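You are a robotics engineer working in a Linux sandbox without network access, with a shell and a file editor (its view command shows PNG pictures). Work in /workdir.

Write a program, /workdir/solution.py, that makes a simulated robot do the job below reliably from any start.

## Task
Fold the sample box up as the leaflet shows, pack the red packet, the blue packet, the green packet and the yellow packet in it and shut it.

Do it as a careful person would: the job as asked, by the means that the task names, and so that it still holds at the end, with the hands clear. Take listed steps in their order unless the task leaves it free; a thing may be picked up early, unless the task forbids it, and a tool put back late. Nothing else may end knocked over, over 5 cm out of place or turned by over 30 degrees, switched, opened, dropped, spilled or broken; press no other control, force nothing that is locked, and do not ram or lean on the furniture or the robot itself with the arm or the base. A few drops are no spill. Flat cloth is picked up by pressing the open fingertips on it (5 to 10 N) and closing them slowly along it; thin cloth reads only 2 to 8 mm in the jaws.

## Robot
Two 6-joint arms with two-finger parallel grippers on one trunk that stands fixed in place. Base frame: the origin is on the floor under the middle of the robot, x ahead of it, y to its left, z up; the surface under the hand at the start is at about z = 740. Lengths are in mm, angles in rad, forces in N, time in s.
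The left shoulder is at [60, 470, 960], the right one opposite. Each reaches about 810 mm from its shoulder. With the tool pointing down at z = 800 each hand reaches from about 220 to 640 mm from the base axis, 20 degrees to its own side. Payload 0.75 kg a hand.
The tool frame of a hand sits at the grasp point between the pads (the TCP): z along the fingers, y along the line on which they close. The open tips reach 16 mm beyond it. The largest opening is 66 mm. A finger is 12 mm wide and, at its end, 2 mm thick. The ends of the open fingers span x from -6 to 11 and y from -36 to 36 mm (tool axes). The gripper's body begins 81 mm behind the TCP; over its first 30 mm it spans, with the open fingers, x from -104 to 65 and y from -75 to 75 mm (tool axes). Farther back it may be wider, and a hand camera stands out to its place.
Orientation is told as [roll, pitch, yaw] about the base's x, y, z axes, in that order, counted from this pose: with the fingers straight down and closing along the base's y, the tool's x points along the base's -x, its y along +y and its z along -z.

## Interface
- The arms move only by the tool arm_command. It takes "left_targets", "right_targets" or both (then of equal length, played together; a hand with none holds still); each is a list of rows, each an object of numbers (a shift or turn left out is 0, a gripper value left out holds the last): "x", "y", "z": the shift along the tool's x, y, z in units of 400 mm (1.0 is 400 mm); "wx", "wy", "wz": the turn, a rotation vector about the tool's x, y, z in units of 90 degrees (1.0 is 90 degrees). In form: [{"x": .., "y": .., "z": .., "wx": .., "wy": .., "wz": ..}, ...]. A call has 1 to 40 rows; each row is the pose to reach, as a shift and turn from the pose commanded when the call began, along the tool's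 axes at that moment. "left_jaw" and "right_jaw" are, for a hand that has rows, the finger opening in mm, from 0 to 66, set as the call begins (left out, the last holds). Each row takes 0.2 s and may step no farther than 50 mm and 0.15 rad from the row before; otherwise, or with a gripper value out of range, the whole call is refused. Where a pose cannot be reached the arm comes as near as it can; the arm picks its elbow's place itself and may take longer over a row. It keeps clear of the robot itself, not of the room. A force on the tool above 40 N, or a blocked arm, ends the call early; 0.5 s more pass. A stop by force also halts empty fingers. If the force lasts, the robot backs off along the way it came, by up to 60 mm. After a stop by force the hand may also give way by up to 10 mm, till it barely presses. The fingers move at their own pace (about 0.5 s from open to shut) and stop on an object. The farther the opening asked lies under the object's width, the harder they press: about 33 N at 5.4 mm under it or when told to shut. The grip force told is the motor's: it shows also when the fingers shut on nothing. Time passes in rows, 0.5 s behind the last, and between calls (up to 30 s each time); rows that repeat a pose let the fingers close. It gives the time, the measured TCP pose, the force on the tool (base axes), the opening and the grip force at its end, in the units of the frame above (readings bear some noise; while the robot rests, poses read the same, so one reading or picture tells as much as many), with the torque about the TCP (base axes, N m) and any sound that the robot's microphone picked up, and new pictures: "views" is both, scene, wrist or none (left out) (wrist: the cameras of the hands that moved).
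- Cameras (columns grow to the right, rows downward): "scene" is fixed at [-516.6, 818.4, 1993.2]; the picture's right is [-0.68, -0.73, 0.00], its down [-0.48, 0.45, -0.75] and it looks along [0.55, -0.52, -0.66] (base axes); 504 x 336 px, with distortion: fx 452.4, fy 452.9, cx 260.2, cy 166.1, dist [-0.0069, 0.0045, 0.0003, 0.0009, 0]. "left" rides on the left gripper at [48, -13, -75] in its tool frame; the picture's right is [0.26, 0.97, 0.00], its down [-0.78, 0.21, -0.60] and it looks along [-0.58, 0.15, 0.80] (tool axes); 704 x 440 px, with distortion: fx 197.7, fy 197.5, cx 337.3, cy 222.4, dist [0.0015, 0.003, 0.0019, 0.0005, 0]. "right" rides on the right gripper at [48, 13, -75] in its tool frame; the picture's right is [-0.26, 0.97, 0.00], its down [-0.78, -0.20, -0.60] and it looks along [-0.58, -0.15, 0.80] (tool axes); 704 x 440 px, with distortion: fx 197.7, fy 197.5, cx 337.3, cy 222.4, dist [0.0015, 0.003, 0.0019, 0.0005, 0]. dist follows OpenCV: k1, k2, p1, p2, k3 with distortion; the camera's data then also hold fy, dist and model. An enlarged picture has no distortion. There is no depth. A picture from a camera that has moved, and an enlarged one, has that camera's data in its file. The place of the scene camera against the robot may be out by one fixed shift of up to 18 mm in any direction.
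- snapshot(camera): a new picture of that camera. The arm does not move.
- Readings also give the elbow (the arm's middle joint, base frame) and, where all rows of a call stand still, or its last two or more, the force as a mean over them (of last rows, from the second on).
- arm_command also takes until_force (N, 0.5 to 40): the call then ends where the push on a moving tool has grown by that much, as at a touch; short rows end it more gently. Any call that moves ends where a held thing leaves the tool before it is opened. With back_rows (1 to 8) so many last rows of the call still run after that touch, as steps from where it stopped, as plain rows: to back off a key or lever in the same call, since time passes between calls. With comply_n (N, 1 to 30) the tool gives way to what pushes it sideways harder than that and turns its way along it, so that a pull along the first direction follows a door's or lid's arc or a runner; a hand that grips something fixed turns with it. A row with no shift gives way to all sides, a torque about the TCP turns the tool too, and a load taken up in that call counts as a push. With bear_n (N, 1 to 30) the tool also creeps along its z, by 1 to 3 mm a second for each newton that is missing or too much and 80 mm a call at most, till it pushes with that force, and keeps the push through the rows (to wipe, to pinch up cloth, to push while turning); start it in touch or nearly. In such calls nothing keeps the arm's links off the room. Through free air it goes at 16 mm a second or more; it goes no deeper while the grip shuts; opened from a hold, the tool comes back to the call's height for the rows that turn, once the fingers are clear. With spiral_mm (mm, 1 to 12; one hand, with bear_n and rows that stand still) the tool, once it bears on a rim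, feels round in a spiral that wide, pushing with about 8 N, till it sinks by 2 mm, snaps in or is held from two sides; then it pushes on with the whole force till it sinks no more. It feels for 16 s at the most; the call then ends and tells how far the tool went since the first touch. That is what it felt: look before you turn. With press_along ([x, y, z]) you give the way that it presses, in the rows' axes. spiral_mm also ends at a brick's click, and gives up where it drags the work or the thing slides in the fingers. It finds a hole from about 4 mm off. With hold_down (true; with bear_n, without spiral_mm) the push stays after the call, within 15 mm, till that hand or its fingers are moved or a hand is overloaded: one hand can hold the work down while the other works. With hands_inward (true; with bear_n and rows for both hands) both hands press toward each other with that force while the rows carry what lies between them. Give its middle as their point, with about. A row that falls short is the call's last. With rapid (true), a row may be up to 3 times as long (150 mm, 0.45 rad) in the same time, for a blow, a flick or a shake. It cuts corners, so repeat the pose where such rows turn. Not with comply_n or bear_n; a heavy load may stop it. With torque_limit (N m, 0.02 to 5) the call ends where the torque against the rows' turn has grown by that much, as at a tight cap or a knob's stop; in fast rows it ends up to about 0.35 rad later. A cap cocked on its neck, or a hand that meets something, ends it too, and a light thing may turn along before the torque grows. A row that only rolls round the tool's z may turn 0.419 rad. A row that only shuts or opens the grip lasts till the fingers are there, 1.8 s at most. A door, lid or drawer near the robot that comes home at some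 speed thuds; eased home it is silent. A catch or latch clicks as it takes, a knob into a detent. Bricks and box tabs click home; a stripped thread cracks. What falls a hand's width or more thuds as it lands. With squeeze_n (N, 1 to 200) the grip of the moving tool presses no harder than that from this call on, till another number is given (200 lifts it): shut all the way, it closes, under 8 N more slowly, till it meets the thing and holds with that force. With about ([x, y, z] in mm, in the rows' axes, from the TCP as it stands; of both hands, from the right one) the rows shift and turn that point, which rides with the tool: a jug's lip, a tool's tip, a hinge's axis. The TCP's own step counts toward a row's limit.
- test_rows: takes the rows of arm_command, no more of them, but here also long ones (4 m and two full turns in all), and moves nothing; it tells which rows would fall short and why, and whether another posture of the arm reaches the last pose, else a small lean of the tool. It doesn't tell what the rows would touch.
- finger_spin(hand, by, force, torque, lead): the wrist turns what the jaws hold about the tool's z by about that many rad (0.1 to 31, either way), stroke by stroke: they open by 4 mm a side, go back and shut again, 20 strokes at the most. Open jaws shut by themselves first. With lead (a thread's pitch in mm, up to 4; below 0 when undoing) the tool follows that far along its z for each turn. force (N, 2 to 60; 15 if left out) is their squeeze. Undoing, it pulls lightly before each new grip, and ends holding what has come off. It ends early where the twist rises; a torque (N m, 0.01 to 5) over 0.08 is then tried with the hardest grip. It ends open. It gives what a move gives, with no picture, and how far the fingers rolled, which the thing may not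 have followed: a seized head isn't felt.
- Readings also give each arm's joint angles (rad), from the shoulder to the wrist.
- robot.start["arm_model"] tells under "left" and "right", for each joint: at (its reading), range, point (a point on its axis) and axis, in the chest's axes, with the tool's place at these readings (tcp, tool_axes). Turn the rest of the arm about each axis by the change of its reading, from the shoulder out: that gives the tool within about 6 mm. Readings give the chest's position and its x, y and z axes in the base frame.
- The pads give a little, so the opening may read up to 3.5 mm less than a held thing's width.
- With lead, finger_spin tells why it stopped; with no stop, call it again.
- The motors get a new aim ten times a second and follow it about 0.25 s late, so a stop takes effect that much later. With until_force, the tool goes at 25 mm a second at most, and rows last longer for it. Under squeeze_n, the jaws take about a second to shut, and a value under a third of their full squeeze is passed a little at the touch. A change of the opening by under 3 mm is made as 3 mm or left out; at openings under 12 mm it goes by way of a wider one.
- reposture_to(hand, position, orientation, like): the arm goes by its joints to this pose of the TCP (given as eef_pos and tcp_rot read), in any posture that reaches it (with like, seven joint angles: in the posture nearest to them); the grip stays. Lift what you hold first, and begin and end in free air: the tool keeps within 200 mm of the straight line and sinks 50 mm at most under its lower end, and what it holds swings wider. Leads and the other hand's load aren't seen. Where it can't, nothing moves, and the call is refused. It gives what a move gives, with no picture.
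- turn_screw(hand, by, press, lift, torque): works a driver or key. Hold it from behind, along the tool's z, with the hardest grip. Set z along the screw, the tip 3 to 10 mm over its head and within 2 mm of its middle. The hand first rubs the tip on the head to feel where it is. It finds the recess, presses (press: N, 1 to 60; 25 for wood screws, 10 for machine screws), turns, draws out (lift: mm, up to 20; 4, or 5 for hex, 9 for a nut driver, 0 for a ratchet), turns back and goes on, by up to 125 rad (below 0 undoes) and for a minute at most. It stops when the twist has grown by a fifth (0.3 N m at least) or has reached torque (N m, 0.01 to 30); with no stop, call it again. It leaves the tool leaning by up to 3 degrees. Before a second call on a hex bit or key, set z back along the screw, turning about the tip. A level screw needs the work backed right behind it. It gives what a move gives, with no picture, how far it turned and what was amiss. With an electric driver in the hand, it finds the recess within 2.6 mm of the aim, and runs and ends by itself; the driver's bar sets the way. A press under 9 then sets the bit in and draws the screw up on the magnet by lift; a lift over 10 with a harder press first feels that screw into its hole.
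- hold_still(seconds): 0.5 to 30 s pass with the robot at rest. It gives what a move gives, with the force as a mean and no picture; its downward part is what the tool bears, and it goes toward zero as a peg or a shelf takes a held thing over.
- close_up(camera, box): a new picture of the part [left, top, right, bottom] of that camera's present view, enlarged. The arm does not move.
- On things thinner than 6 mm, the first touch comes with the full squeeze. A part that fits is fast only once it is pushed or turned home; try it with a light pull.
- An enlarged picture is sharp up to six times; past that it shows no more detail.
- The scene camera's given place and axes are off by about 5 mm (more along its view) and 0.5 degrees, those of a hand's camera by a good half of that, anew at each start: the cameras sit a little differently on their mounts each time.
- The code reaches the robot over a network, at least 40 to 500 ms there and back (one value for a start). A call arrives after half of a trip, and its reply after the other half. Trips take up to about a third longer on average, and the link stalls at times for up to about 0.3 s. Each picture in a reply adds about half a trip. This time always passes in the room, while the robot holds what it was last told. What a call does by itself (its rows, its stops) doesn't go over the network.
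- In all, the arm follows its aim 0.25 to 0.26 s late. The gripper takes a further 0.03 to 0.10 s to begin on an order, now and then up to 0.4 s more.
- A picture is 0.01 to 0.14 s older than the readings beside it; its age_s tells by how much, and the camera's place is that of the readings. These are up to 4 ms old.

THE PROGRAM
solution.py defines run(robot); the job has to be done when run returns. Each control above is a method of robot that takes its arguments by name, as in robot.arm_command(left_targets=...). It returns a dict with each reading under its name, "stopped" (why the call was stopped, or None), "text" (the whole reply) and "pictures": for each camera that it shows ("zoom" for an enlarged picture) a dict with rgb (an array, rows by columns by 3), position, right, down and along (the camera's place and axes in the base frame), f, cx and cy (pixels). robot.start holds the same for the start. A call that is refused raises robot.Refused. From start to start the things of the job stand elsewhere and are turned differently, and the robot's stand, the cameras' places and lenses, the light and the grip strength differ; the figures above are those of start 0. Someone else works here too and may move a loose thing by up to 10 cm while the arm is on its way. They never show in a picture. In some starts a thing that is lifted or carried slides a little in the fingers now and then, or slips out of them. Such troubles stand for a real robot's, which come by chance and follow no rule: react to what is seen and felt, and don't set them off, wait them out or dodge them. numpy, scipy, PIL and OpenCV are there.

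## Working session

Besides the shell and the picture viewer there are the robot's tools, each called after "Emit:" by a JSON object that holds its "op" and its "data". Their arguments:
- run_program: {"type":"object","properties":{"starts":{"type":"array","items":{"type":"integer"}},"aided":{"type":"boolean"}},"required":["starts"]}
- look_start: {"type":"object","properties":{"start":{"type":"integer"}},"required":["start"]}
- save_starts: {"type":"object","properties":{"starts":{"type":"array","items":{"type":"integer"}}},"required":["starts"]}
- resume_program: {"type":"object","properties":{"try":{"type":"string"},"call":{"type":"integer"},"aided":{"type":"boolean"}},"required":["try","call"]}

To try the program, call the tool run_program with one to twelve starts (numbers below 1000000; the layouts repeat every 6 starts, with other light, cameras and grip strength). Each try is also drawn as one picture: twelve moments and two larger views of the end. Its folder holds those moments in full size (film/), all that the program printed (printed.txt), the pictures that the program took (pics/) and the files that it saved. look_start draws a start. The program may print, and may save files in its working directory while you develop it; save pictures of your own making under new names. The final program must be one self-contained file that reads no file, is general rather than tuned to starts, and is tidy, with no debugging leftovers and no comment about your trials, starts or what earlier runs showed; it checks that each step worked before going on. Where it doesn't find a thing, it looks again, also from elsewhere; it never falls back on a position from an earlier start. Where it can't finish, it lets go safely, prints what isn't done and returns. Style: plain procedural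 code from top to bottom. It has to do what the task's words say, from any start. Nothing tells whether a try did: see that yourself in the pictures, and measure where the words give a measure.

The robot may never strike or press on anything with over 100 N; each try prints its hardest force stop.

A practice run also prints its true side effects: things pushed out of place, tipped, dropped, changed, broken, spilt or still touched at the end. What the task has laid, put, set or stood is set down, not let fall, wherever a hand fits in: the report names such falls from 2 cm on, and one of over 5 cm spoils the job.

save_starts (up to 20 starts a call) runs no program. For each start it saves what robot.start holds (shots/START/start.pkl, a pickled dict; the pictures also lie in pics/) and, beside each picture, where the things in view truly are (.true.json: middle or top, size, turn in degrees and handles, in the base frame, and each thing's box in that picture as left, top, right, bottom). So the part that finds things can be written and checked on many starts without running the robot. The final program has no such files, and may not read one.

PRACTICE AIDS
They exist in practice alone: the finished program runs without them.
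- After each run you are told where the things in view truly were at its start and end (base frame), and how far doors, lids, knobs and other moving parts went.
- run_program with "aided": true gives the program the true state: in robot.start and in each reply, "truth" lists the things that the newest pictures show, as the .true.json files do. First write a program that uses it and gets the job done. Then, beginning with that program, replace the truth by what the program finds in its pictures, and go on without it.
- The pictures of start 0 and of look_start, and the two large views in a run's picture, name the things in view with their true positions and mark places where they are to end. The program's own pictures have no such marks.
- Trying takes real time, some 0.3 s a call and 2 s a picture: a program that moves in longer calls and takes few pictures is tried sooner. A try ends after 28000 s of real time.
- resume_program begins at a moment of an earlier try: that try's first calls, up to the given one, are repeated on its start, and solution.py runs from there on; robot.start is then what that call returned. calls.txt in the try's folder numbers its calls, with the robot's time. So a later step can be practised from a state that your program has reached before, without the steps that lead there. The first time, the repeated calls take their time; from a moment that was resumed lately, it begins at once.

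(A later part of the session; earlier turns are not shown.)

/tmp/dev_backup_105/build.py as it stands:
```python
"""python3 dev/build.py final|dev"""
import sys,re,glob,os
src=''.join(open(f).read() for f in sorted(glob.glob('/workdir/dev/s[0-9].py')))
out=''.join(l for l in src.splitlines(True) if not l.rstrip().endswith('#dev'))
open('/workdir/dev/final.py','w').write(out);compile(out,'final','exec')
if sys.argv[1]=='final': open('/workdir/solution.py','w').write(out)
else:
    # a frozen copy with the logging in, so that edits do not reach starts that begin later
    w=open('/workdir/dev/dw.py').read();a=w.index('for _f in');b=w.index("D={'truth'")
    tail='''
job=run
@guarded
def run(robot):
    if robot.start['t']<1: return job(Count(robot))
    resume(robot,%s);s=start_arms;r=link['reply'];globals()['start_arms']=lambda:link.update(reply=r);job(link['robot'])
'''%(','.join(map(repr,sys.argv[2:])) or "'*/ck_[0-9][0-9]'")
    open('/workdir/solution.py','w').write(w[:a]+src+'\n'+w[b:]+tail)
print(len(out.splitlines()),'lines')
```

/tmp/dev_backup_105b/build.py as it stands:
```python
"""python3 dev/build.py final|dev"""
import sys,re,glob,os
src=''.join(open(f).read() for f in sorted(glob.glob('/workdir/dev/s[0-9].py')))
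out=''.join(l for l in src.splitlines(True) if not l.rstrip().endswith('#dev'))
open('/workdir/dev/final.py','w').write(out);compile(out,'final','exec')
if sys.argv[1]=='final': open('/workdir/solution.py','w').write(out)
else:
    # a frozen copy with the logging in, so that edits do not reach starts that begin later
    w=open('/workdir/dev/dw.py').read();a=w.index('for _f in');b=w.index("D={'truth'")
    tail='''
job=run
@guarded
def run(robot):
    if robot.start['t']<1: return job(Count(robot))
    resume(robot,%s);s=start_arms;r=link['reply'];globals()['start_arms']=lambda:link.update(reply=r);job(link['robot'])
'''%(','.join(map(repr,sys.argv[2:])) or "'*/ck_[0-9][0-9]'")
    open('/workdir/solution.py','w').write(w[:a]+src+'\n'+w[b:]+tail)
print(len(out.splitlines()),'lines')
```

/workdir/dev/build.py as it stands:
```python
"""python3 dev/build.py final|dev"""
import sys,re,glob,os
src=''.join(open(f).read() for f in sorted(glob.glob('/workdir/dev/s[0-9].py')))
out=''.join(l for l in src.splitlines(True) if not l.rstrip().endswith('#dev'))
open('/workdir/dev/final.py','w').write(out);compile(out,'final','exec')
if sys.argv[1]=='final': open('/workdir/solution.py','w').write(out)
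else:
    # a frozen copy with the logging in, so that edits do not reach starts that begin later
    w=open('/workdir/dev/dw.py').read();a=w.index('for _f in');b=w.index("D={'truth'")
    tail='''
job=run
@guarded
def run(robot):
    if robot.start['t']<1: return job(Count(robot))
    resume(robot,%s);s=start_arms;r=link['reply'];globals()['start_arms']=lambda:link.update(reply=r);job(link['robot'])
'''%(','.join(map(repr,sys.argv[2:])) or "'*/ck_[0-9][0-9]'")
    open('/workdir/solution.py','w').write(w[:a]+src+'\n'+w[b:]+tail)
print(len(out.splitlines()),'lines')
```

```bash
cd /workdir; python3 dev/build.py final && python3 -m pyflakes solution.py 2>/dev/null; awk 'length>120' solution.py; grep -n "log(\|state(\|keep(\|compare(\|D\[\|D\.\|#dev\|open(" solution.py; sed -n '/^def drag_blank/,/^def across/p' solution.py; grep -v '#dev' dev/s4.py
```

```text
1790 lines
478:    warm, sandy, lit = np.log(red / green), np.log(green / blue), rgb.max(2) > 28
def drag_blank(goal):
    """Slides the flat blank to a place with the fingertips, in stages where they cannot reach all the way."""
    spots = {"left": [(40, 180), (-40, 220), (-70, 170), (70, 107), (-70, 260), (-70, 107), (70, 50)],
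             "right": [(-75, -160), (-40, -107), (40, -107), (75, -160), (-70, -50), (70, -50)]}

    def force(h, p):
        """An arm is stiff near its shoulder, and presses harder there than it is asked to."""
        return np.interp(norm((p[:3, 3] - SHOULDER[h])[:2]), (250, 350), (9, 15))

    def plan(hands, part):
        """Where part of the way ends and where each hand presses for it; None when they cannot reach."""
        stage, stances, other_hand = box["place"] + (goal - box["place"]) * part, {}, np.zeros((0, 3))

        def cost(spot, lean):
            p = leaning(h, in_box(*spot), lean)
            return abs(lean - 5) / 30 + spots[h].index(spot) / 4 + max(
                risk(h, [p], 12, other_hand), risk(h, [m @ p for m in towards(stage, 3)], 12))

        for h in hands:
            spot, lean = min(itertools.product(spots[h], range(-15, 46, 5)), key=lambda o: cost(*o))
            if cost(spot, lean) > 12:
                return None
            stances[h] = leaning(h, in_box(*spot), lean)
            other_hand = hand_points(stances[h], 12)
        return stage, stances

    for _ in range(7):
        if distance_to(goal) < 14:
            return
        ways = [(HANDS, 1), (HANDS, 0.6), (HANDS, 0.3), (["left"], 0.4), (["right"], 0.4)]
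        stage, stances = next(filter(None, itertools.starmap(plan, ways)), (None, None))
        if not stances:
            raise RuntimeError("the blank is out of reach")
        paths, pushes = {}, {}
        for h, start in stances.items():
            paths[h] = [m @ start for m in towards(stage, int(distance_to(stage) / 6) + 3)]
            set_down(h, start, 12)
            press(h, force(h, start) * DOWN)
            headings = np.diff([p[:3, 3] for p in paths[h]], axis=0)
            pushes[h] = [force(h, p) * (DOWN + 0.4 * d / norm(d)) for p, d in zip(paths[h], headings)]
        go_together({h: path[1:] for h, path in paths.items()}, pushes, rest=1)
        box["place"] = stage
        go_together({h: [tip(h)] for h in paths}, {h: [6 * DOWN] for h in paths})
        for h in paths:
            lift_off(h)
        look()
    raise RuntimeError("the blank would not slide to the working place")


def lay_blank(goal):
    """Brings the blank to the working place. The calibration is local, so it is repeated after a long slide."""
    middle = moved(box_frame(goal), list(itertools.product((-30, 0, 30), (30, 60, 90), [0])))
    if np.any([sample(view["tone"], project(view, middle)[0]) for view in look()], axis=0).mean() < 0.5:
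        raise RuntimeError("the table does not reach to the working place")
    far = distance_to(goal) > 140
    drag_blank(goal)
    if far:
        calibrate()
        look()


def across(name, along, lean, flip):

# ---------------------------------------------------------------- pushing panels with a finger

def slant(along, over, flip):
    """Tool axes that lean along the box and over it, with the fingers closing along it."""
    pointing, closing = between(DOWN, np.array([0, 1, 0]), along), between(np.array([0, 1, 0]), -DOWN, along)
    return rz(box["place"][2]) @ ry(-rad(over)) @ tool((0, 0, 0), pointing, flip * closing)[:3, :3]


def touch(name, angles, axes, spot, face=-1, jaw=0, side=0):
    """The pose that lays one finger (side 0: both, shut) on a spot of a panel, and the way that it pushes."""
    frame, faces = panel_frames(angles)[name], (0, side) if side else (-1, 1)
    inward, end = -face * frame[:3, 2], np.array([TIP_X, side * jaw / 2, 1])
    finger = np.array([(x, end[1] + s * (2 + 0.36 * d), 1 - d)  # it tapers towards its end
                       for d in np.arange(0, 56, 2.5) for x in (-2.5 - 0.2 * d, 9 + 0.1 * d) for s in faces])
    offsets = (finger - end) @ axes.T
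    meets = on_panel(name, offsets @ frame[:3, :2] + spot) | (finger[:, 2] == 1)
    contact = moved(frame, (*spot, face * HALF)) - inward * (offsets[meets] @ inward).max()
    return pose(axes, contact - axes @ end), inward


def hold_floor(h, spots, clear_of):
    """Pins the floor of the box to the table, clear of the poses that the other hand will take."""
    around = np.vstack([obstacles()] + [hand_points(p, 6) for p in clear_of])

    def stance(spot, along, over, flip):
        return touch("floor", {}, slant(MIRROR[h] * along, over, flip), spot, face=1)[0]

    style = choose(lambda spot, along, over, flip: spots.index(spot) / 5 + (abs(along - 20) + abs(over)) / 60 + risk(
        h, [stance(spot, along, over, flip)], 0, around), spots, (10, 20, 28, 35), (-10, 0, 10, 20), (1, -1))
    set_down(h, stance(*style), 0)
    press(h, 22 * DOWN)


def fold_ears(h, wall):
    """Sweeps the two ears at the front or the back inwards, while the other hand holds the box."""
    other, y, top = HANDS[h == "left"], 1 if wall == "back" else -1, 138

    def sweep(name, axes, angles):
        side, spot = PANELS[name][0], (118.5 if "far" in name else -118.5, 122.5 * y)
        yields = box["angle"][side] + np.interp(angles, (0, 20, 90, 135), (0, 4, 0, -4))
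        return [list(x) for x in zip(*[touch(name, {name: a, side: b}, axes, spot) for a, b in zip(angles, yields)])]

    def plan(name):
        around = obstacles([name])
        return slant(*choose(lambda along, over, flip: (abs(abs(along) - 35) + abs(over)) / 20 + risk(
            h, sweep(name, slant(along, over, flip), np.linspace(-16, top, 5))[0], 0, around),
            range(-25 * y, -50 * y, -5 * y), (-8, 0, 8, 16), (1, -1)))

    for _ in range(3):
        axes = {n: plan(n) for n in (f"near {wall} ear", f"far {wall} ear") if box["angle"].get(n, 0) < 45}
        if not axes:
            return
        hold_floor(other, [(0, -20 * y), (0, -50 * y)], [p for n in axes for p in sweep(n, axes[n], (0, 60, top))[0]])
        for name in axes:
            path, inward = sweep(name, axes[name], [-16, *range(0, top, 10), top])
            travel(h, shift(z=55) @ path[0], jaw=0)
            go(h, path[0], step=12, free=True)
            go(h, path[1:], push=1.5 * np.array(inward[1:]), step=8)
            wait(8)
            go(h, sweep(name, axes[name], np.linspace(top, 0.42 * top, 6))[0], push=np.zeros(3))
            lift_off(h)
            box["angle"][name] = 0.6 * top
        lift_off(other, 80)
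        look(*axes)
    raise RuntimeError(f"the {wall} ears would not stay in")


# ---------------------------------------------------------------- the front wall

FRONT = ["front", "top", "inner"]
# The creases with the tabs in their slots, and with the inner wall sprung back out.
LATCHED = {"front": 90, "top": 82, "inner": 98, "near side": 89, "far side": 89,
           "near front ear": 90, "far front ear": 90}
SPRUNG = {"top": 50, "inner": 40, "near side": 84, "far side": 84}
ROLL_X = -40  # where along the front wall the fingers work


def fork(angle, over, flip, short=0):
    """The lower of two open fingers under the edge of the raised front."""
    knee = min(angle, 7)
    axes = slant(np.clip(105 - angle - 2 * knee, 15, 36), over, flip)
    return touch("inner", {"front": angle, "top": knee, "inner": knee}, axes, (-55, -173 - short), jaw=32, side=-flip)


def straddle(angles, axes, flip, reach, jaw=None):
    """The leading fingertip on the inner wall and the other one on the front wall."""
    frames, spot = panel_frames(angles), (ROLL_X, -138 - reach)
    if jaw is None:
        depth = moved(inv(frames["front"]) @ frames["inner"], (*spot, -HALF))[2] + HALF
        jaw = min(66, abs(depth / (frames["front"][:3, 2] @ axes[:, 1])))
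    return touch("inner", angles, axes, spot, jaw=jaw, side=flip)


def curl(front, rolled, over, flip, jaw=None):
    angles = {"front": front, "top": min(0.6 * rolled, 90), "inner": max(0.4 * rolled, rolled - 90)}
    return straddle(angles, slant(np.clip(180 - front - rolled / 2, 0, 45), over, flip), flip, 33, jaw)


def lift_front(grip, over, flip):
    """The left hand tilts the box by its wall, so that the right can get a finger under the front and raise it."""
    def entry(short):
        p = fork(0, over, flip, short)[0]
        return shift(z=TABLE + 3 - moved(p, (TIP_X, -18 * flip, 1))[2]) @ p

    travel("right", shift(z=25) @ entry(28), jaw=32)
    go("right", entry(28), step=10, free=True)
    point, axis, _, _ = crease("far side")
    go("left", turn(axis, -9.5, point) @ aim("left"), push=-DOWN, step=8)
    go("right", entry(0), step=8)
    go("right", *fork(5, over, flip), step=8)
    go("left", grip(box["angle"]["near side"]), step=8)
    go("left", grip(91), push=18 * DOWN, step=8, rest=1)
    path, inward = zip(*[fork(a, over, flip) for a in range(10, 91, 5)])
    go("right", list(path), push=3.5 * np.array(inward))
    wait(4)
    go("right", list(path[-2:8:-1]), push=np.zeros(3))
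    go("right", aim("right") @ shift(z=-40), step=15, free=True)


def crease_top(over, flip):
    """Bends the inner wall over while the front wall leans back, so that it doesn't push the ears in."""
    rising = [curl(a, 0, over, flip, 14)[0] for a in np.linspace(box["angle"]["front"] - 8, 80, 6)]
    travel("right", shift(*box_frame()[:3, 1] * -40) @ rising[0], jaw=14)
    go("right", rising[0], free=True)
    go("right", rising[1:])
    go("right", curl(86, 0, over, flip, 60)[0], jaw=60, rest=1)
    box["angle"].update(SPRUNG)
    path, inward = zip(*[curl(np.interp(a, (40, 105), (90, 77)), a, over, flip, 60) for a in range(10, 111, 10)])
    go("right", list(path), push=4.5 * np.array(inward), rest=10)


def roll_over(over, flip):
    """Curls the inner wall over the ears and down into the box, with the lower finger holding the front wall up."""
    def prop(angles):
        axes = slant(45, over, flip)
        return [touch("front", {"front": a}, axes, (ROLL_X, -117.5), jaw=50, side=-flip)[0] for a in angles]

    if box["angle"].get("top", 0) < 20:
        crease_top(over, flip)
    else:
        rising = prop(np.linspace(box["angle"]["front"] - 8, 70, 4))
        travel("right", shift(*box_frame()[:3, 1] * -40) @ rising[0], jaw=50)
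        go("right", rising[0], free=True)
        go("right", rising[1:])
    path, inward = zip(*[curl(90, a, over, flip, 50) for a in range(70, 111, 10)])
    closing = [straddle({"front": 90, "top": 80, "inner": 40 + 2 * k}, slant(40 - k, over, flip), flip, 34 + 0.3 * k)[0]
               for k in range(0, 21, 5)]
    for _ in range(4):
        go("right", prop([74]), push=np.zeros(3), jaw=50, step=10, rest=1)
        go("right", prop([80, 86, 91]), push=3 * box_frame()[:3, 1], rest=1)
        go("right", list(path), push=4.5 * np.array(inward) + 3 * box_frame()[:3, 1], rest=1)
        go("right", closing, push=2 * DOWN, jaw=0, rate=0.13, rest=1, squeeze_n=10)
        if width("right") < 43:
            return wait(8)
        go("right", path[-1], push=np.zeros(3), jaw=50, rest=1)
    raise RuntimeError("the front wall would not roll over the ears")


def latch(over, flip):
    """Squeezes the inner wall against the front wall, rocking the hand, until the tabs click into their slots."""
    def pinch(along, jaw):
        return pose(slant(along, over, flip), in_box(ROLL_X, jaw / 2 - 83, 12)) @ shift(-TIP_X)

    def tipped_back(along):
        inner_tip = pose(slant(-along, over, flip), in_box(ROLL_X, -73.7, 12))
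        return inner_tip @ shift(-TIP_X, -flip * between(4.6, 20, along))

    jaw = width("right")
    for stroke in range(14):
        if jaw > 11:
            go("right", pinch(0, jaw + 4), push=np.zeros(3), jaw=jaw + 4, rest=1)
            go("right", [pinch(3 * k, max(9, jaw + 3 - 3 * k)) for k in range(1, 5)], jaw=0, rest=1, squeeze_n=200)
        else:  # gripped at a tilt and then tipped the other way, the fingers draw the inner wall down
            go("right", [pinch(0, 16), pinch(16, 16)], push=np.zeros(3), jaw=22, rest=1)
            set_jaw("right", 0, squeeze_n=200)
        go("right", [pinch(5, width("right")), pinch(-5 if jaw < 20 else 0, max(9, width("right") - 3))], rest=2)
        jaw = width("right")
        if jaw <= 11 and link["clicks"] < 2:
            path = [p for p in map(tipped_back, (5, 10, 14)) if joints_for("right", p) is not None]
            go("right", path, push=min(10 + 2 * stroke, 22) * DOWN, rest=6)
        if link["clicks"] >= 2:
            box["angle"].update(LATCHED)
        if link["clicks"] >= 2 or stroke > 3 and jaw > 22:
            break
    go("right", pinch(0, jaw), push=np.zeros(3), jaw=jaw + 22, rest=2)
    lift_off("right", 80)


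def seat_tabs():
    """Presses the top of the rolled wall down square with the ends of the fingers."""
    def stance(over, flip):
        across_box = box_frame()[:3, 0]
        return tool(in_box(ROLL_X, -77.5, 52), between(DOWN, across_box, over), flip * across_box) @ shift(-TIP_X)

    around = obstacles()
    set_down("right", stance(*choose(lambda over, flip: abs(over) / 10 + risk("right", [stance(over, flip)], 0, around),
                                     (0, -10, 10, 20), (1, -1))), 0)
    press("right", 10 * DOWN)
    press("right", 18 * DOWN)
    wait(6)
    lift_off("right")


def roll_front():
    """Raises the front wall and rolls it over the ears, while the left hand holds the box by its near wall."""
    around = obstacles(["near side"] + FRONT)

    def poses(over, flip):
        return [fork(90, over, flip)[0], curl(90, 90, over, flip)[0], curl(90, 180, over, flip)[0]]

    style = choose(lambda *s: s[0] / 10 + risk("right", [fork(5, *s)[0], fork(45, *s)[0]] + poses(*s), 32, around),
                   (0, 5, 10), (1, -1))
    around = np.vstack([around] + [hand_points(p, 32) for p in poses(*style)])
    angle = box["angle"]["near side"]

    def wall(along, lean, flip):
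        """Leaning fingers take the wall farther from its end, so as to miss the ear."""
        return across("near side", along + 0.7 * lean, lean, flip)

    at = wall(*choose(lambda along, lean, flip: (abs(along) + abs(lean)) / 50 + risk(
        "left", [wall(along, lean, flip)(a, 22) for a in (angle, 91)], 3, around),
        (-5, 15, 35, 55), (0, -10, -20, -30), (1, -1)))
    take_wall("left", at(angle, 22), 28)
    if box["angle"].get("front", 0) < 35:
        lift_front(lambda a: at(a, 22), *style)
        box["angle"].update({"front": 50, "near side": 91})
        look("front", hands=["right"])
    else:
        go("left", at(91, 22), push=18 * DOWN, step=8, rest=1)
    if box["angle"]["front"] < 35:
        raise RuntimeError("the front wall would not rise")
    link["clicks"] = 0
    roll_over(*style)
    latch(*style)
    if link["clicks"] >= 2:
        seat_tabs()
    park("right")
    go("left", at(89, 22), push=np.zeros(3))
    leave_wall("left")
    look("front")


def lock_front():
    """The front wall stays upright only if its tabs have caught."""
    if box["angle"].get("front", 0) < 82:
        roll_front()
    if box["angle"]["front"] < 82:
        box["angle"].update(SPRUNG)
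        raise RuntimeError("the tabs of the front wall did not catch")
    box["angle"].update(LATCHED)


# ---------------------------------------------------------------- the lid

def raise_lid():
    """Bends the back wall up by a wing of the lid, while the right hand holds the box."""
    around, (point, axis, _, _) = obstacles(with_children("back")), crease("back")

    def grip(name, along, lean, flip):
        return across(name, along, lean, flip)(box["angle"][name] + 4, 20)

    def cost(name, along, lean, flip, top):
        p = grip(name, along, lean, flip)
        half, full = turn(axis, top / 2 - start, point) @ p, turn(axis, top - start, point) @ p
        return (85 - top) / 15 + abs(lean) / 100 + max(
            risk("left", [p, p @ shift(z=-45)], 36, obstacles([name])), risk("left", [half, full], 3, around),
            risk("left", [half @ shift(z=-45)], 36, around))

    start = box["angle"].get("back", 0)
    *style, top = choose(cost, ("near wing", "far wing"), (198, 222), (-40, -30, 30, 40), (1, -1), (85, 75, 65))
    held = grip(*style)

    def swing(a, b, count):
        return [turn(axis, x - start, point) @ held for x in np.linspace(a, b, count + 1)[1:]]

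    hold_floor("right", [(40, -20), (0, -20), (60, -35), (-40, -30)], swing(start, top, 2))
    take_wall("left", held)
    go("left", swing(start, top, 11), step=14)
    wait(8)
    go("left", swing(top, 0.52 * top, 5), step=14)
    leave_wall("left")
    box["angle"]["back"] = 0.45 * top
    park("left")
    lift_off("right", 80)
    look("back", "lid")
    if box["angle"]["back"] < 20 or box["angle"]["back"] + box["angle"]["lid"] < 27:
        raise RuntimeError("the lid would not stay up")
```

Emit:
{"op": "run_program", "data": {"starts": [75,76,77,78,79,80,81,82,83,84,85,86], "aided": false}}

```text
start 75: the program ran to its end; ended at 1666 s after 687 calls; force stops 0; side effects: none; picture: runs/109_start75/film.png
truly, at the start (base frame, mm): sample box middle [424.0, -20.0, 741.0], turned -6.0 degrees; red packet middle [395.0, -264.0, 753.0], turned -5.0 degrees; sample box inside top [424.0, -19.0, 743.0], turned -6.0 degrees; blue packet middle [323.0, -343.0, 753.0], turned 10.0 degrees; green packet middle [527.0, -254.0, 753.0], turned 28.0 degrees; yellow packet middle [514.0, -344.0, 753.0], turned 9.0 degrees; sample box left side middle [298.0, -8.0, 741.0], turned to 0.0 degrees (shut 90.0, open 0.0); sample box left back ear middle [309.0, 98.0, 741.0], turned to 0.0 degrees (shut 90.0, open 0.0); sample box left front ear middle [288.0, -115.0, 741.0], turned to -0.0 degrees (shut 90.0, open 0.0); sample box back wall middle [435.0, 86.0, 741.0], turned to -0.0 degrees (shut 90.0, open 0.0); sample box front wall middle [414.0, -127.0, 741.0], turned to -0.0 degrees (shut 90.0, open 0.0); sample box inner wall middle [408.0, -183.0, 741.0], turned to -0.0 degrees (shut 90.0, open 0.0); sample box left lid wing middle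 [329.0, 202.0, 741.0], turned to 0.0 degrees (shut 90.0, open 0.0); sample box wall top middle [411.0, -155.0, 741.0], turned to -0.0 degrees (shut 90.0, open 0.0); sample box lid middle [445.0, 187.0, 741.0], turned to 0.0 degrees (shut 90.0, open 0.0); sample box right side middle [550.0, -33.0, 741.0], turned to 0.0 degrees (shut 90.0, open 0.0)
truly, at the end (base frame, mm): sample box wall top middle [423.0, -93.0, 792.0], turned to 90.2 degrees (shut 90.0, open 0.0); sample box front wall middle [423.0, -96.0, 767.0], turned to 89.4 degrees (shut 90.0, open 0.0); sample box inner wall middle [422.0, -89.0, 767.0], turned to 89.0 degrees (shut 90.0, open 0.0); sample box lid middle [401.0, -12.0, 788.0], turned to 92.3 degrees (shut 90.0, open 0.0); sample box right side middle [501.0, 9.0, 767.0], turned to 89.5 degrees (shut 90.0, open 0.0); sample box left side middle [304.0, -43.0, 767.0], turned to 89.5 degrees (shut 90.0, open 0.0); sample box back wall middle [382.0, 62.0, 767.0], turned to 90.2 degrees (shut 90.0, open 0.0)
truly, parts that move: sample box left side turns from 90 (shut) to 0 (open) degrees: 0 at the start, 0 to 137.3 on the way, 89.5 at the end; sample box left back ear turns from 90 (shut) to 0 (open) degrees: 0 at the start, -4.1 to 141.9 on the way, 89.7 at the end; sample box left front ear turns from 90 (shut) to 0 (open) degrees: -0 at the start, -4 to 144.7 on the way, 89.6 at the end; sample box back wall turns from 90 (shut) to 0 (open) degrees: -0 at the start, -2 to 90.5 on the way, 90.2 at the end; sample box front wall turns from 90 (shut) to 0 (open) degrees: -0 at the start, -5 to 90.6 on the way, 89.4 at the end; sample box inner wall turns from 90 (shut) to 0 (open) degrees: -0 at the start, -0.5 to 108.1 on the way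, 89 at the end; sample box left lid wing turns from 90 (shut) to 0 (open) degrees: 0 at the start, 0 to 145.8 on the way, 87.9 at the end; sample box wall top turns from 90 (shut) to 0 (open) degrees: -0 at the start, -1.1 to 98.2 on the way, 90.2 at the end
The box is folded, packed and shut.

start 76: the program ran to its end; ended at 2208 s after 785 calls; force stops 0; side effects: none; picture: runs/109_start76/film.png
truly, at the start (base frame, mm): sample box middle [369.0, 242.0, 741.0], turned 43.0 degrees; red packet middle [400.0, -16.0, 753.0], turned 22.0 degrees; sample box inside top [368.0, 243.0, 743.0], turned 43.0 degrees; blue packet middle [493.0, -61.0, 753.0], turned 70.0 degrees; green packet middle [516.0, 71.0, 753.0], turned 43.0 degrees; yellow packet middle [564.0, 16.0, 753.0], turned 44.0 degrees; sample box right side middle [462.0, 328.0, 741.0], turned to 0.0 degrees (shut 90.0, open 0.0); sample box right front ear middle [535.0, 249.0, 741.0], turned to -0.0 degrees (shut 90.0, open 0.0); sample box front wall middle [442.0, 164.0, 741.0], turned to -0.0 degrees (shut 90.0, open 0.0); leaflet middle [546.0, 482.0, 873.0], turned -43.0 degrees; sample box right back ear middle [390.0, 406.0, 741.0], turned to 0.0 degrees (shut 90.0, open 0.0); sample box wall top middle [461.0, 143.0, 741.0], turned to -0.0 degrees (shut 90.0, open 0.0); sample box back wall middle [297.0, 320.0, 741.0], turned to -0.0 degrees (shut 90.0, open 0.0); sample box inner wall middle [480.0, 123.0, 741.0], turned to -0.0 degrees (shut 90.0, open 0.0); sample box left front ear middle [350.0, 77.0, 741.0], turned to -0.0 degrees (shut 90.0, open 0.0); sample box left side middle [276.0, 156.0, 741.0], turned to 0.0 degrees (shut 90.0, open 0.0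)
truly, at the end (base frame, mm): sample box wall top middle [425.0, -96.0, 792.0], turned to 85.1 degrees (shut 90.0, open 0.0); sample box lid flap middle [423.0, -88.0, 773.0], turned to 87.8 degrees (shut 90.0, open 0.0); sample box front wall middle [426.0, -99.0, 767.0], turned to 89.4 degrees (shut 90.0, open 0.0); sample box lid middle [401.0, -13.0, 793.0], turned to 91.7 degrees (shut 90.0, open 0.0); sample box left lid wing middle [308.0, -44.0, 773.0], turned to 87.8 degrees (shut 90.0, open 0.0); sample box left side middle [306.0, -49.0, 767.0], turned to 89.5 degrees (shut 90.0, open 0.0); sample box right side middle [501.0, 8.0, 767.0], turned to 89.5 degrees (shut 90.0, open 0.0); leaflet middle [546.0, 482.0, 873.0], turned -43.0 degrees; sample box back wall middle [380.0, 59.0, 767.0], turned to 87.4 degrees (shut 90.0, open 0.0)
truly, parts that move: sample box right side turns from 90 (shut) to 0 (open) degrees: 0 at the start, 0 to 137.6 on the way, 89.5 at the end; sample box right front ear turns from 90 (shut) to 0 (open) degrees: -0 at the start, -4.4 to 140.1 on the way, 89.6 at the end; sample box front wall turns from 90 (shut) to 0 (open) degrees: -0 at the start, -3.4 to 90.5 on the way, 89.4 at the end; sample box right back ear turns from 90 (shut) to 0 (open) degrees: 0 at the start, -4.5 to 135.4 on the way, 89.4 at the end; sample box wall top turns from 90 (shut) to 0 (open) degrees: -0 at the start, -0.1 to 98.2 on the way, 85.1 at the end; sample box back wall turns from 90 (shut) to 0 (open) degrees: -0 at the start, -1.7 to 90.2 on the way, 87.4 at the end; sample box inner wall turns from 90 (shut) to 0 (open) degrees: -0 at the start, -0 to 109.1 on the way, 94 at the end; sample box left front ear turns from 90 (shut)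 to 0 (open) degrees: -0 at the start, -3.3 to 142.2 on the way, 89.6 at the end
The box is folded, packed and shut.

start 77: the program ran to its end; ended at 1567 s after 629 calls; force stops 0; side effects: none; picture: runs/109_start77/film.png
truly, at the start (base frame, mm): sample box middle [434.0, 31.0, 741.0], turned 5.0 degrees; red packet middle [390.0, -234.0, 753.0], turned 2.0 degrees; sample box inside top [434.0, 33.0, 743.0], turned 5.0 degrees; blue packet middle [394.0, -327.0, 753.0], turned -23.0 degrees; green packet middle [519.0, -279.0, 753.0], turned 6.0 degrees; yellow packet middle [525.0, -378.0, 753.0], turned 19.0 degrees; sample box left side middle [308.0, 20.0, 741.0], turned to 0.0 degrees (shut 90.0, open 0.0); sample box left back ear middle [298.0, 126.0, 741.0], turned to 0.0 degrees (shut 90.0, open 0.0); sample box left front ear middle [317.0, -87.0, 741.0], turned to -0.0 degrees (shut 90.0, open 0.0); sample box back wall middle [424.0, 137.0, 741.0], turned to -0.0 degrees (shut 90.0, open 0.0); sample box front wall middle [443.0, -75.0, 741.0], turned to -0.0 degrees (shut 90.0, open 0.0); sample box wall top middle [446.0, -104.0, 741.0], turned to -0.0 degrees (shut 90.0, open 0.0); sample box inner wall middle [448.0, -131.0, 741.0], turned to -0.0 degrees (shut 90.0, open 0.0); sample box right side middle [560.0, 42.0, 741.0], turned to 0.0 degrees (shut 90.0, open 0.0); sample box left lid wing middle [299.0, 232.0, 741.0], turned to 0.0 degrees (shut 90.0, open 0.0); sample box lid middle [415.0, 239.0, 741.0], turned to 0.0 degrees (shut 90.0, open 0.0)
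truly, at the end (base frame, mm): sample box wall top middle [421.0, -99.0, 792.0], turned to 87.1 degrees (shut 90.0, open 0.0); sample box lid flap middle [419.0, -91.0, 774.0], turned to 88.2 degrees (shut 90.0, open 0.0); sample box front wall middle [422.0, -102.0, 767.0], turned to 89.4 degrees (shut 90.0, open 0.0); sample box lid middle [398.0, -16.0, 793.0], turned to 91.3 degrees (shut 90.0, open 0.0); sample box left lid wing middle [305.0, -46.0, 774.0], turned to 87.8 degrees (shut 90.0, open 0.0); sample box left side middle [302.0, -51.0, 767.0], turned to 89.5 degrees (shut 90.0, open 0.0); sample box right side middle [498.0, 4.0, 767.0], turned to 89.5 degrees (shut 90.0, open 0.0); sample box back wall middle [377.0, 56.0, 767.0], turned to 87.3 degrees (shut 90.0, open 0.0); leaflet middle [747.0, 8.0, 873.0], turned -90.0 degrees
truly, parts that move: sample box left side turns from 90 (shut) to 0 (open) degrees: 0 at the start, 0 to 137.3 on the way, 89.5 at the end; sample box left back ear turns from 90 (shut) to 0 (open) degrees: 0 at the start, -4.1 to 143.5 on the way, 89.4 at the end; sample box left front ear turns from 90 (shut) to 0 (open) degrees: -0 at the start, -3.9 to 143.8 on the way, 89.6 at the end; sample box back wall turns from 90 (shut) to 0 (open) degrees: -0 at the start, -1.9 to 90.5 on the way, 87.3 at the end; sample box front wall turns from 90 (shut) to 0 (open) degrees: -0 at the start, -4.9 to 90.6 on the way, 89.4 at the end; sample box wall top turns from 90 (shut) to 0 (open) degrees: -0 at the start, -0.8 to 98.3 on the way, 87.1 at the end; sample box inner wall turns from 90 (shut) to 0 (open) degrees: -0 at the start, -0.2 to 109 on the way, 92.1 at the end; sample box right side turns from 90 (shut) to 0 (open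) degrees: 0 at the start, 0 to 138.8 on the way, 89.5 at the end
The box is folded, packed and shut.

start 78: the program ran to its end; ended at 1871 s after 775 calls; force stops 0; side effects: none; picture: runs/109_start78/film.png
truly, at the start (base frame, mm): sample box middle [478.0, 32.0, 741.0], turned -2.0 degrees; red packet middle [391.0, -224.0, 753.0], turned 9.0 degrees; sample box inside top [478.0, 34.0, 743.0], turned -2.0 degrees; blue packet middle [383.0, -301.0, 753.0], turned -2.0 degrees; green packet middle [496.0, -220.0, 753.0], turned 4.0 degrees; yellow packet middle [574.0, -291.0, 753.0], turned -6.0 degrees; sample box left side middle [351.0, 37.0, 741.0], turned to 0.0 degrees (shut 90.0, open 0.0); sample box left back ear middle [356.0, 143.0, 741.0], turned to 0.0 degrees (shut 90.0, open 0.0); sample box left front ear middle [347.0, -70.0, 741.0], turned to -0.0 degrees (shut 90.0, open 0.0); sample box back wall middle [482.0, 139.0, 741.0], turned to -0.0 degrees (shut 90.0, open 0.0); sample box left lid wing middle [370.0, 248.0, 741.0], turned to 0.0 degrees (shut 90.0, open 0.0); sample box front wall middle [474.0, -75.0, 741.0], turned to -0.0 degrees (shut 90.0, open 0.0); sample box wall top middle [472.0, -103.0, 741.0], turned to -0.0 degrees (shut 90.0, open 0.0); sample box lid middle [486.0, 240.0, 741.0], turned to 0.0 degrees (shut 90.0, open 0.0); sample box inner wall middle [471.0, -131.0, 741.0], turned to -0.0 degrees (shut 90.0, open 0.0); sample box right side middle [604.0, 27.0, 741.0], turned to 0.0 degrees (shut 90.0, open 0.0)
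truly, at the end (base frame, mm): sample box inside top [407.0, -5.0, 743.0], turned 13.0 degrees; sample box wall top middle [426.0, -83.0, 792.0], turned to 87.3 degrees (shut 90.0, open 0.0); sample box front wall middle [426.0, -86.0, 767.0], turned to 89.4 degrees (shut 90.0, open 0.0); sample box inner wall middle [425.0, -79.0, 767.0], turned to 91.9 degrees (shut 90.0, open 0.0); sample box lid middle [407.0, -2.0, 788.0], turned to 92.4 degrees (shut 90.0, open 0.0); sample box left lid wing middle [312.0, -26.0, 769.0], turned to 87.9 degrees (shut 90.0, open 0.0); sample box right side middle [507.0, 17.0, 767.0], turned to 89.5 degrees (shut 90.0, open 0.0); sample box left side middle [309.0, -30.0, 767.0], turned to 89.5 degrees (shut 90.0, open 0.0); sample box back wall middle [389.0, 73.0, 767.0], turned to 90.0 degrees (shut 90.0, open 0.0)
truly, parts that move: sample box left side turns from 90 (shut) to 0 (open) degrees: 0 at the start, 0 to 136.7 on the way, 89.5 at the end; sample box left back ear turns from 90 (shut) to 0 (open) degrees: 0 at the start, -3.3 to 143.1 on the way, 89.6 at the end; sample box left front ear turns from 90 (shut) to 0 (open) degrees: -0 at the start, -3.2 to 147.3 on the way, 89.6 at the end; sample box back wall turns from 90 (shut) to 0 (open) degrees: -0 at the start, -1.8 to 90.5 on the way, 90 at the end; sample box left lid wing turns from 90 (shut) to 0 (open) degrees: 0 at the start, 0 to 144.5 on the way, 87.9 at the end; sample box front wall turns from 90 (shut) to 0 (open) degrees: -0 at the start, -4 to 90.5 on the way, 89.4 at the end; sample box wall top turns from 90 (shut) to 0 (open) degrees: -0 at the start, -0.5 to 98.5 on the way, 87.3 at the end; sample box lid turns from 90 (shut) to 0 (open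) degrees: 0 at the start, -1.4 to 92.4 on the way, 92.4 at the end
The box is folded, packed and shut.

start 79: the program ran to its end; ended at 1416 s after 563 calls; force stops 0; side effects: none; picture: runs/109_start79/film.png
truly, at the start (base frame, mm): sample box middle [414.0, 0.0, 741.0], turned 2.0 degrees; red packet middle [400.0, -215.0, 753.0], turned 3.0 degrees; sample box inside top [413.0, 2.0, 743.0], turned 2.0 degrees; blue packet middle [336.0, -303.0, 753.0], turned 5.0 degrees; green packet middle [517.0, -230.0, 753.0], turned -2.0 degrees; yellow packet middle [477.0, -335.0, 753.0], turned 14.0 degrees; sample box left side middle [287.0, -4.0, 741.0], turned to 0.0 degrees (shut 90.0, open 0.0); sample box front wall middle [417.0, -106.0, 741.0], turned to -0.0 degrees (shut 90.0, open 0.0); sample box left front ear middle [291.0, -111.0, 741.0], turned to -0.0 degrees (shut 90.0, open 0.0); sample box back wall middle [410.0, 107.0, 741.0], turned to -0.0 degrees (shut 90.0, open 0.0); sample box left back ear middle [283.0, 102.0, 741.0], turned to 0.0 degrees (shut 90.0, open 0.0); sample box wall top middle [418.0, -135.0, 741.0], turned to -0.0 degrees (shut 90.0, open 0.0); sample box inner wall middle [419.0, -162.0, 741.0], turned to -0.0 degrees (shut 90.0, open 0.0); sample box right side middle [540.0, 5.0, 741.0], turned to 0.0 degrees (shut 90.0, open 0.0); sample box right front ear middle [544.0, -103.0, 741.0], turned to -0.0 degrees (shut 90.0, open 0.0); sample box right back ear middle [536.0, 111.0, 741.0], turned to 0.0 degrees (shut 90.0, open 0.0)
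truly, at the end (base frame, mm): sample box wall top middle [423.0, -96.0, 792.0], turned to 86.0 degrees (shut 90.0, open 0.0); sample box lid flap middle [421.0, -88.0, 775.0], turned to 88.3 degrees (shut 90.0, open 0.0); sample box front wall middle [424.0, -100.0, 767.0], turned to 89.4 degrees (shut 90.0, open 0.0); sample box inner wall middle [422.0, -93.0, 767.0], turned to 93.2 degrees (shut 90.0, open 0.0); sample box lid middle [401.0, -14.0, 793.0], turned to 91.1 degrees (shut 90.0, open 0.0); sample box left lid wing middle [307.0, -43.0, 774.0], turned to 87.9 degrees (shut 90.0, open 0.0); sample box left side middle [304.0, -48.0, 767.0], turned to 89.5 degrees (shut 90.0, open 0.0); sample box right side middle [500.0, 6.0, 767.0], turned to 89.5 degrees (shut 90.0, open 0.0); sample box back wall middle [380.0, 59.0, 767.0], turned to 87.3 degrees (shut 90.0, open 0.0); leaflet middle [750.0, 19.0, 873.0], turned -100.0 degrees
truly, parts that move: sample box left side turns from 90 (shut) to 0 (open) degrees: 0 at the start, 0 to 136.2 on the way, 89.5 at the end; sample box front wall turns from 90 (shut) to 0 (open) degrees: -0 at the start, -3.2 to 90.7 on the way, 89.4 at the end; sample box left front ear turns from 90 (shut) to 0 (open) degrees: -0 at the start, -2.4 to 144.2 on the way, 89.6 at the end; sample box back wall turns from 90 (shut) to 0 (open) degrees: -0 at the start, -1.5 to 90.5 on the way, 87.3 at the end; sample box left back ear turns from 90 (shut) to 0 (open) degrees: 0 at the start, -2.5 to 140 on the way, 89.4 at the end; sample box wall top turns from 90 (shut) to 0 (open) degrees: -0 at the start, -0.1 to 98.6 on the way, 86 at the end; sample box inner wall turns from 90 (shut) to 0 (open) degrees: -0 at the start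, -0 to 108.3 on the way, 93.2 at the end; sample box right side turns from 90 (shut) to 0 (open) degrees: 0 at the start, 0 to 136.9 on the way, 89.5 at the end
The box is folded, packed and shut.

start 80: the program ran to its end; ended at 1646 s after 599 calls; force stops 0; side effects: none; picture: runs/109_start80/film.png
truly, at the start (base frame, mm): sample box middle [459.0, 32.0, 741.0], turned 0.0 degrees; red packet middle [394.0, -263.0, 753.0], turned 4.0 degrees; sample box inside top [459.0, 34.0, 743.0], turned 0.0 degrees; blue packet middle [415.0, -341.0, 753.0], turned -5.0 degrees; green packet middle [582.0, -241.0, 753.0], turned 7.0 degrees; yellow packet middle [524.0, -324.0, 753.0], turned 4.0 degrees; sample box left side middle [333.0, 32.0, 741.0], turned to 0.0 degrees (shut 90.0, open 0.0); sample box left front ear middle [333.0, -76.0, 741.0], turned to -0.0 degrees (shut 90.0, open 0.0); sample box left back ear middle [333.0, 138.0, 741.0], turned to 0.0 degrees (shut 90.0, open 0.0); sample box front wall middle [460.0, -75.0, 741.0], turned to -0.0 degrees (shut 90.0, open 0.0); sample box wall top middle [460.0, -103.0, 741.0], turned to -0.0 degrees (shut 90.0, open 0.0); sample box back wall middle [459.0, 139.0, 741.0], turned to -0.0 degrees (shut 90.0, open 0.0); sample box inner wall middle [460.0, -131.0, 741.0], turned to -0.0 degrees (shut 90.0, open 0.0); sample box left lid wing middle [343.0, 243.0, 741.0], turned to 0.0 degrees (shut 90.0, open 0.0); sample box right side middle [586.0, 32.0, 741.0], turned to 0.0 degrees (shut 90.0, open 0.0); sample box right front ear middle [586.0, -75.0, 741.0], turned to -0.0 degrees (shut 90.0, open 0.0)
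truly, at the end (base frame, mm): sample box wall top middle [426.0, -96.0, 792.0], turned to 88.9 degrees (shut 90.0, open 0.0); sample box front wall middle [427.0, -99.0, 767.0], turned to 89.4 degrees (shut 90.0, open 0.0); sample box lid flap middle [424.0, -89.0, 770.0], turned to 88.1 degrees (shut 90.0, open 0.0); sample box inner wall middle [425.0, -93.0, 767.0], turned to 90.3 degrees (shut 90.0, open 0.0); sample box lid middle [404.0, -14.0, 791.0], turned to 91.7 degrees (shut 90.0, open 0.0); sample box left side middle [308.0, -47.0, 767.0], turned to 89.5 degrees (shut 90.0, open 0.0); sample box right side middle [504.0, 6.0, 767.0], turned to 89.5 degrees (shut 90.0, open 0.0); sample box back wall middle [385.0, 59.0, 767.0], turned to 88.5 degrees (shut 90.0, open 0.0); leaflet middle [798.0, -71.0, 873.0], turned -98.0 degrees
truly, parts that move: sample box left side turns from 90 (shut) to 0 (open) degrees: 0 at the start, 0 to 137.7 on the way, 89.5 at the end; sample box left front ear turns from 90 (shut) to 0 (open) degrees: -0 at the start, -4.5 to 140.3 on the way, 89.6 at the end; sample box left back ear turns from 90 (shut) to 0 (open) degrees: 0 at the start, -4.6 to 144 on the way, 89.5 at the end; sample box front wall turns from 90 (shut) to 0 (open) degrees: -0 at the start, -3.7 to 90.5 on the way, 89.4 at the end; sample box wall top turns from 90 (shut) to 0 (open) degrees: -0 at the start, -0.5 to 98.3 on the way, 88.9 at the end; sample box back wall turns from 90 (shut) to 0 (open) degrees: -0 at the start, -1.5 to 90.5 on the way, 88.5 at the end; sample box inner wall turns from 90 (shut) to 0 (open) degrees: -0 at the start, -0.1 to 107 on the way, 90.3 at the end; sample box left lid wing turns from 90 (shut) to 0 (open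) degrees: 0 at the start, 0 to 143.2 on the way, 87.9 at the end
The box is folded, packed and shut.

start 81: the program ran to its end; ended at 1712 s after 684 calls; force stops 1, the hardest at 40 N; side effects: none; picture: runs/109_start81/film.png
truly, at the start (base frame, mm): sample box middle [424.0, -20.0, 741.0], turned -6.0 degrees; red packet middle [396.0, -264.0, 753.0], turned -5.0 degrees; sample box inside top [424.0, -19.0, 743.0], turned -6.0 degrees; blue packet middle [323.0, -343.0, 753.0], turned 10.0 degrees; green packet middle [527.0, -253.0, 753.0], turned 28.0 degrees; yellow packet middle [515.0, -344.0, 753.0], turned 9.0 degrees; sample box left side middle [298.0, -8.0, 741.0], turned to 0.0 degrees (shut 90.0, open 0.0); sample box left back ear middle [309.0, 98.0, 741.0], turned to 0.0 degrees (shut 90.0, open 0.0); sample box back wall middle [435.0, 86.0, 741.0], turned to -0.0 degrees (shut 90.0, open 0.0); sample box left front ear middle [288.0, -115.0, 741.0], turned to -0.0 degrees (shut 90.0, open 0.0); sample box front wall middle [414.0, -126.0, 741.0], turned to -0.0 degrees (shut 90.0, open 0.0); sample box wall top middle [411.0, -155.0, 741.0], turned to -0.0 degrees (shut 90.0, open 0.0); sample box inner wall middle [408.0, -182.0, 741.0], turned to -0.0 degrees (shut 90.0, open 0.0); sample box left lid wing middle [329.0, 202.0, 741.0], turned to 0.0 degrees (shut 90.0, open 0.0); sample box right side middle [550.0, -33.0, 741.0], turned to 0.0 degrees (shut 90.0, open 0.0); sample box lid middle [445.0, 187.0, 741.0], turned to 0.0 degrees (shut 90.0, open 0.0)
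truly, at the end (base frame, mm): sample box inside top [404.0, -16.0, 743.0], turned 15.0 degrees; sample box wall top middle [424.0, -93.0, 792.0], turned to 86.1 degrees (shut 90.0, open 0.0); sample box front wall middle [425.0, -97.0, 767.0], turned to 89.4 degrees (shut 90.0, open 0.0); sample box inner wall middle [423.0, -90.0, 767.0], turned to 93.1 degrees (shut 90.0, open 0.0); sample box lid middle [403.0, -12.0, 788.0], turned to 92.8 degrees (shut 90.0, open 0.0); sample box right lid wing middle [498.0, 10.0, 769.0], turned to 87.9 degrees (shut 90.0, open 0.0); sample box right side middle [503.0, 8.0, 767.0], turned to 89.5 degrees (shut 90.0, open 0.0); sample box left side middle [306.0, -43.0, 767.0], turned to 89.5 degrees (shut 90.0, open 0.0); sample box back wall middle [384.0, 62.0, 767.0], turned to 89.6 degrees (shut 90.0, open 0.0)
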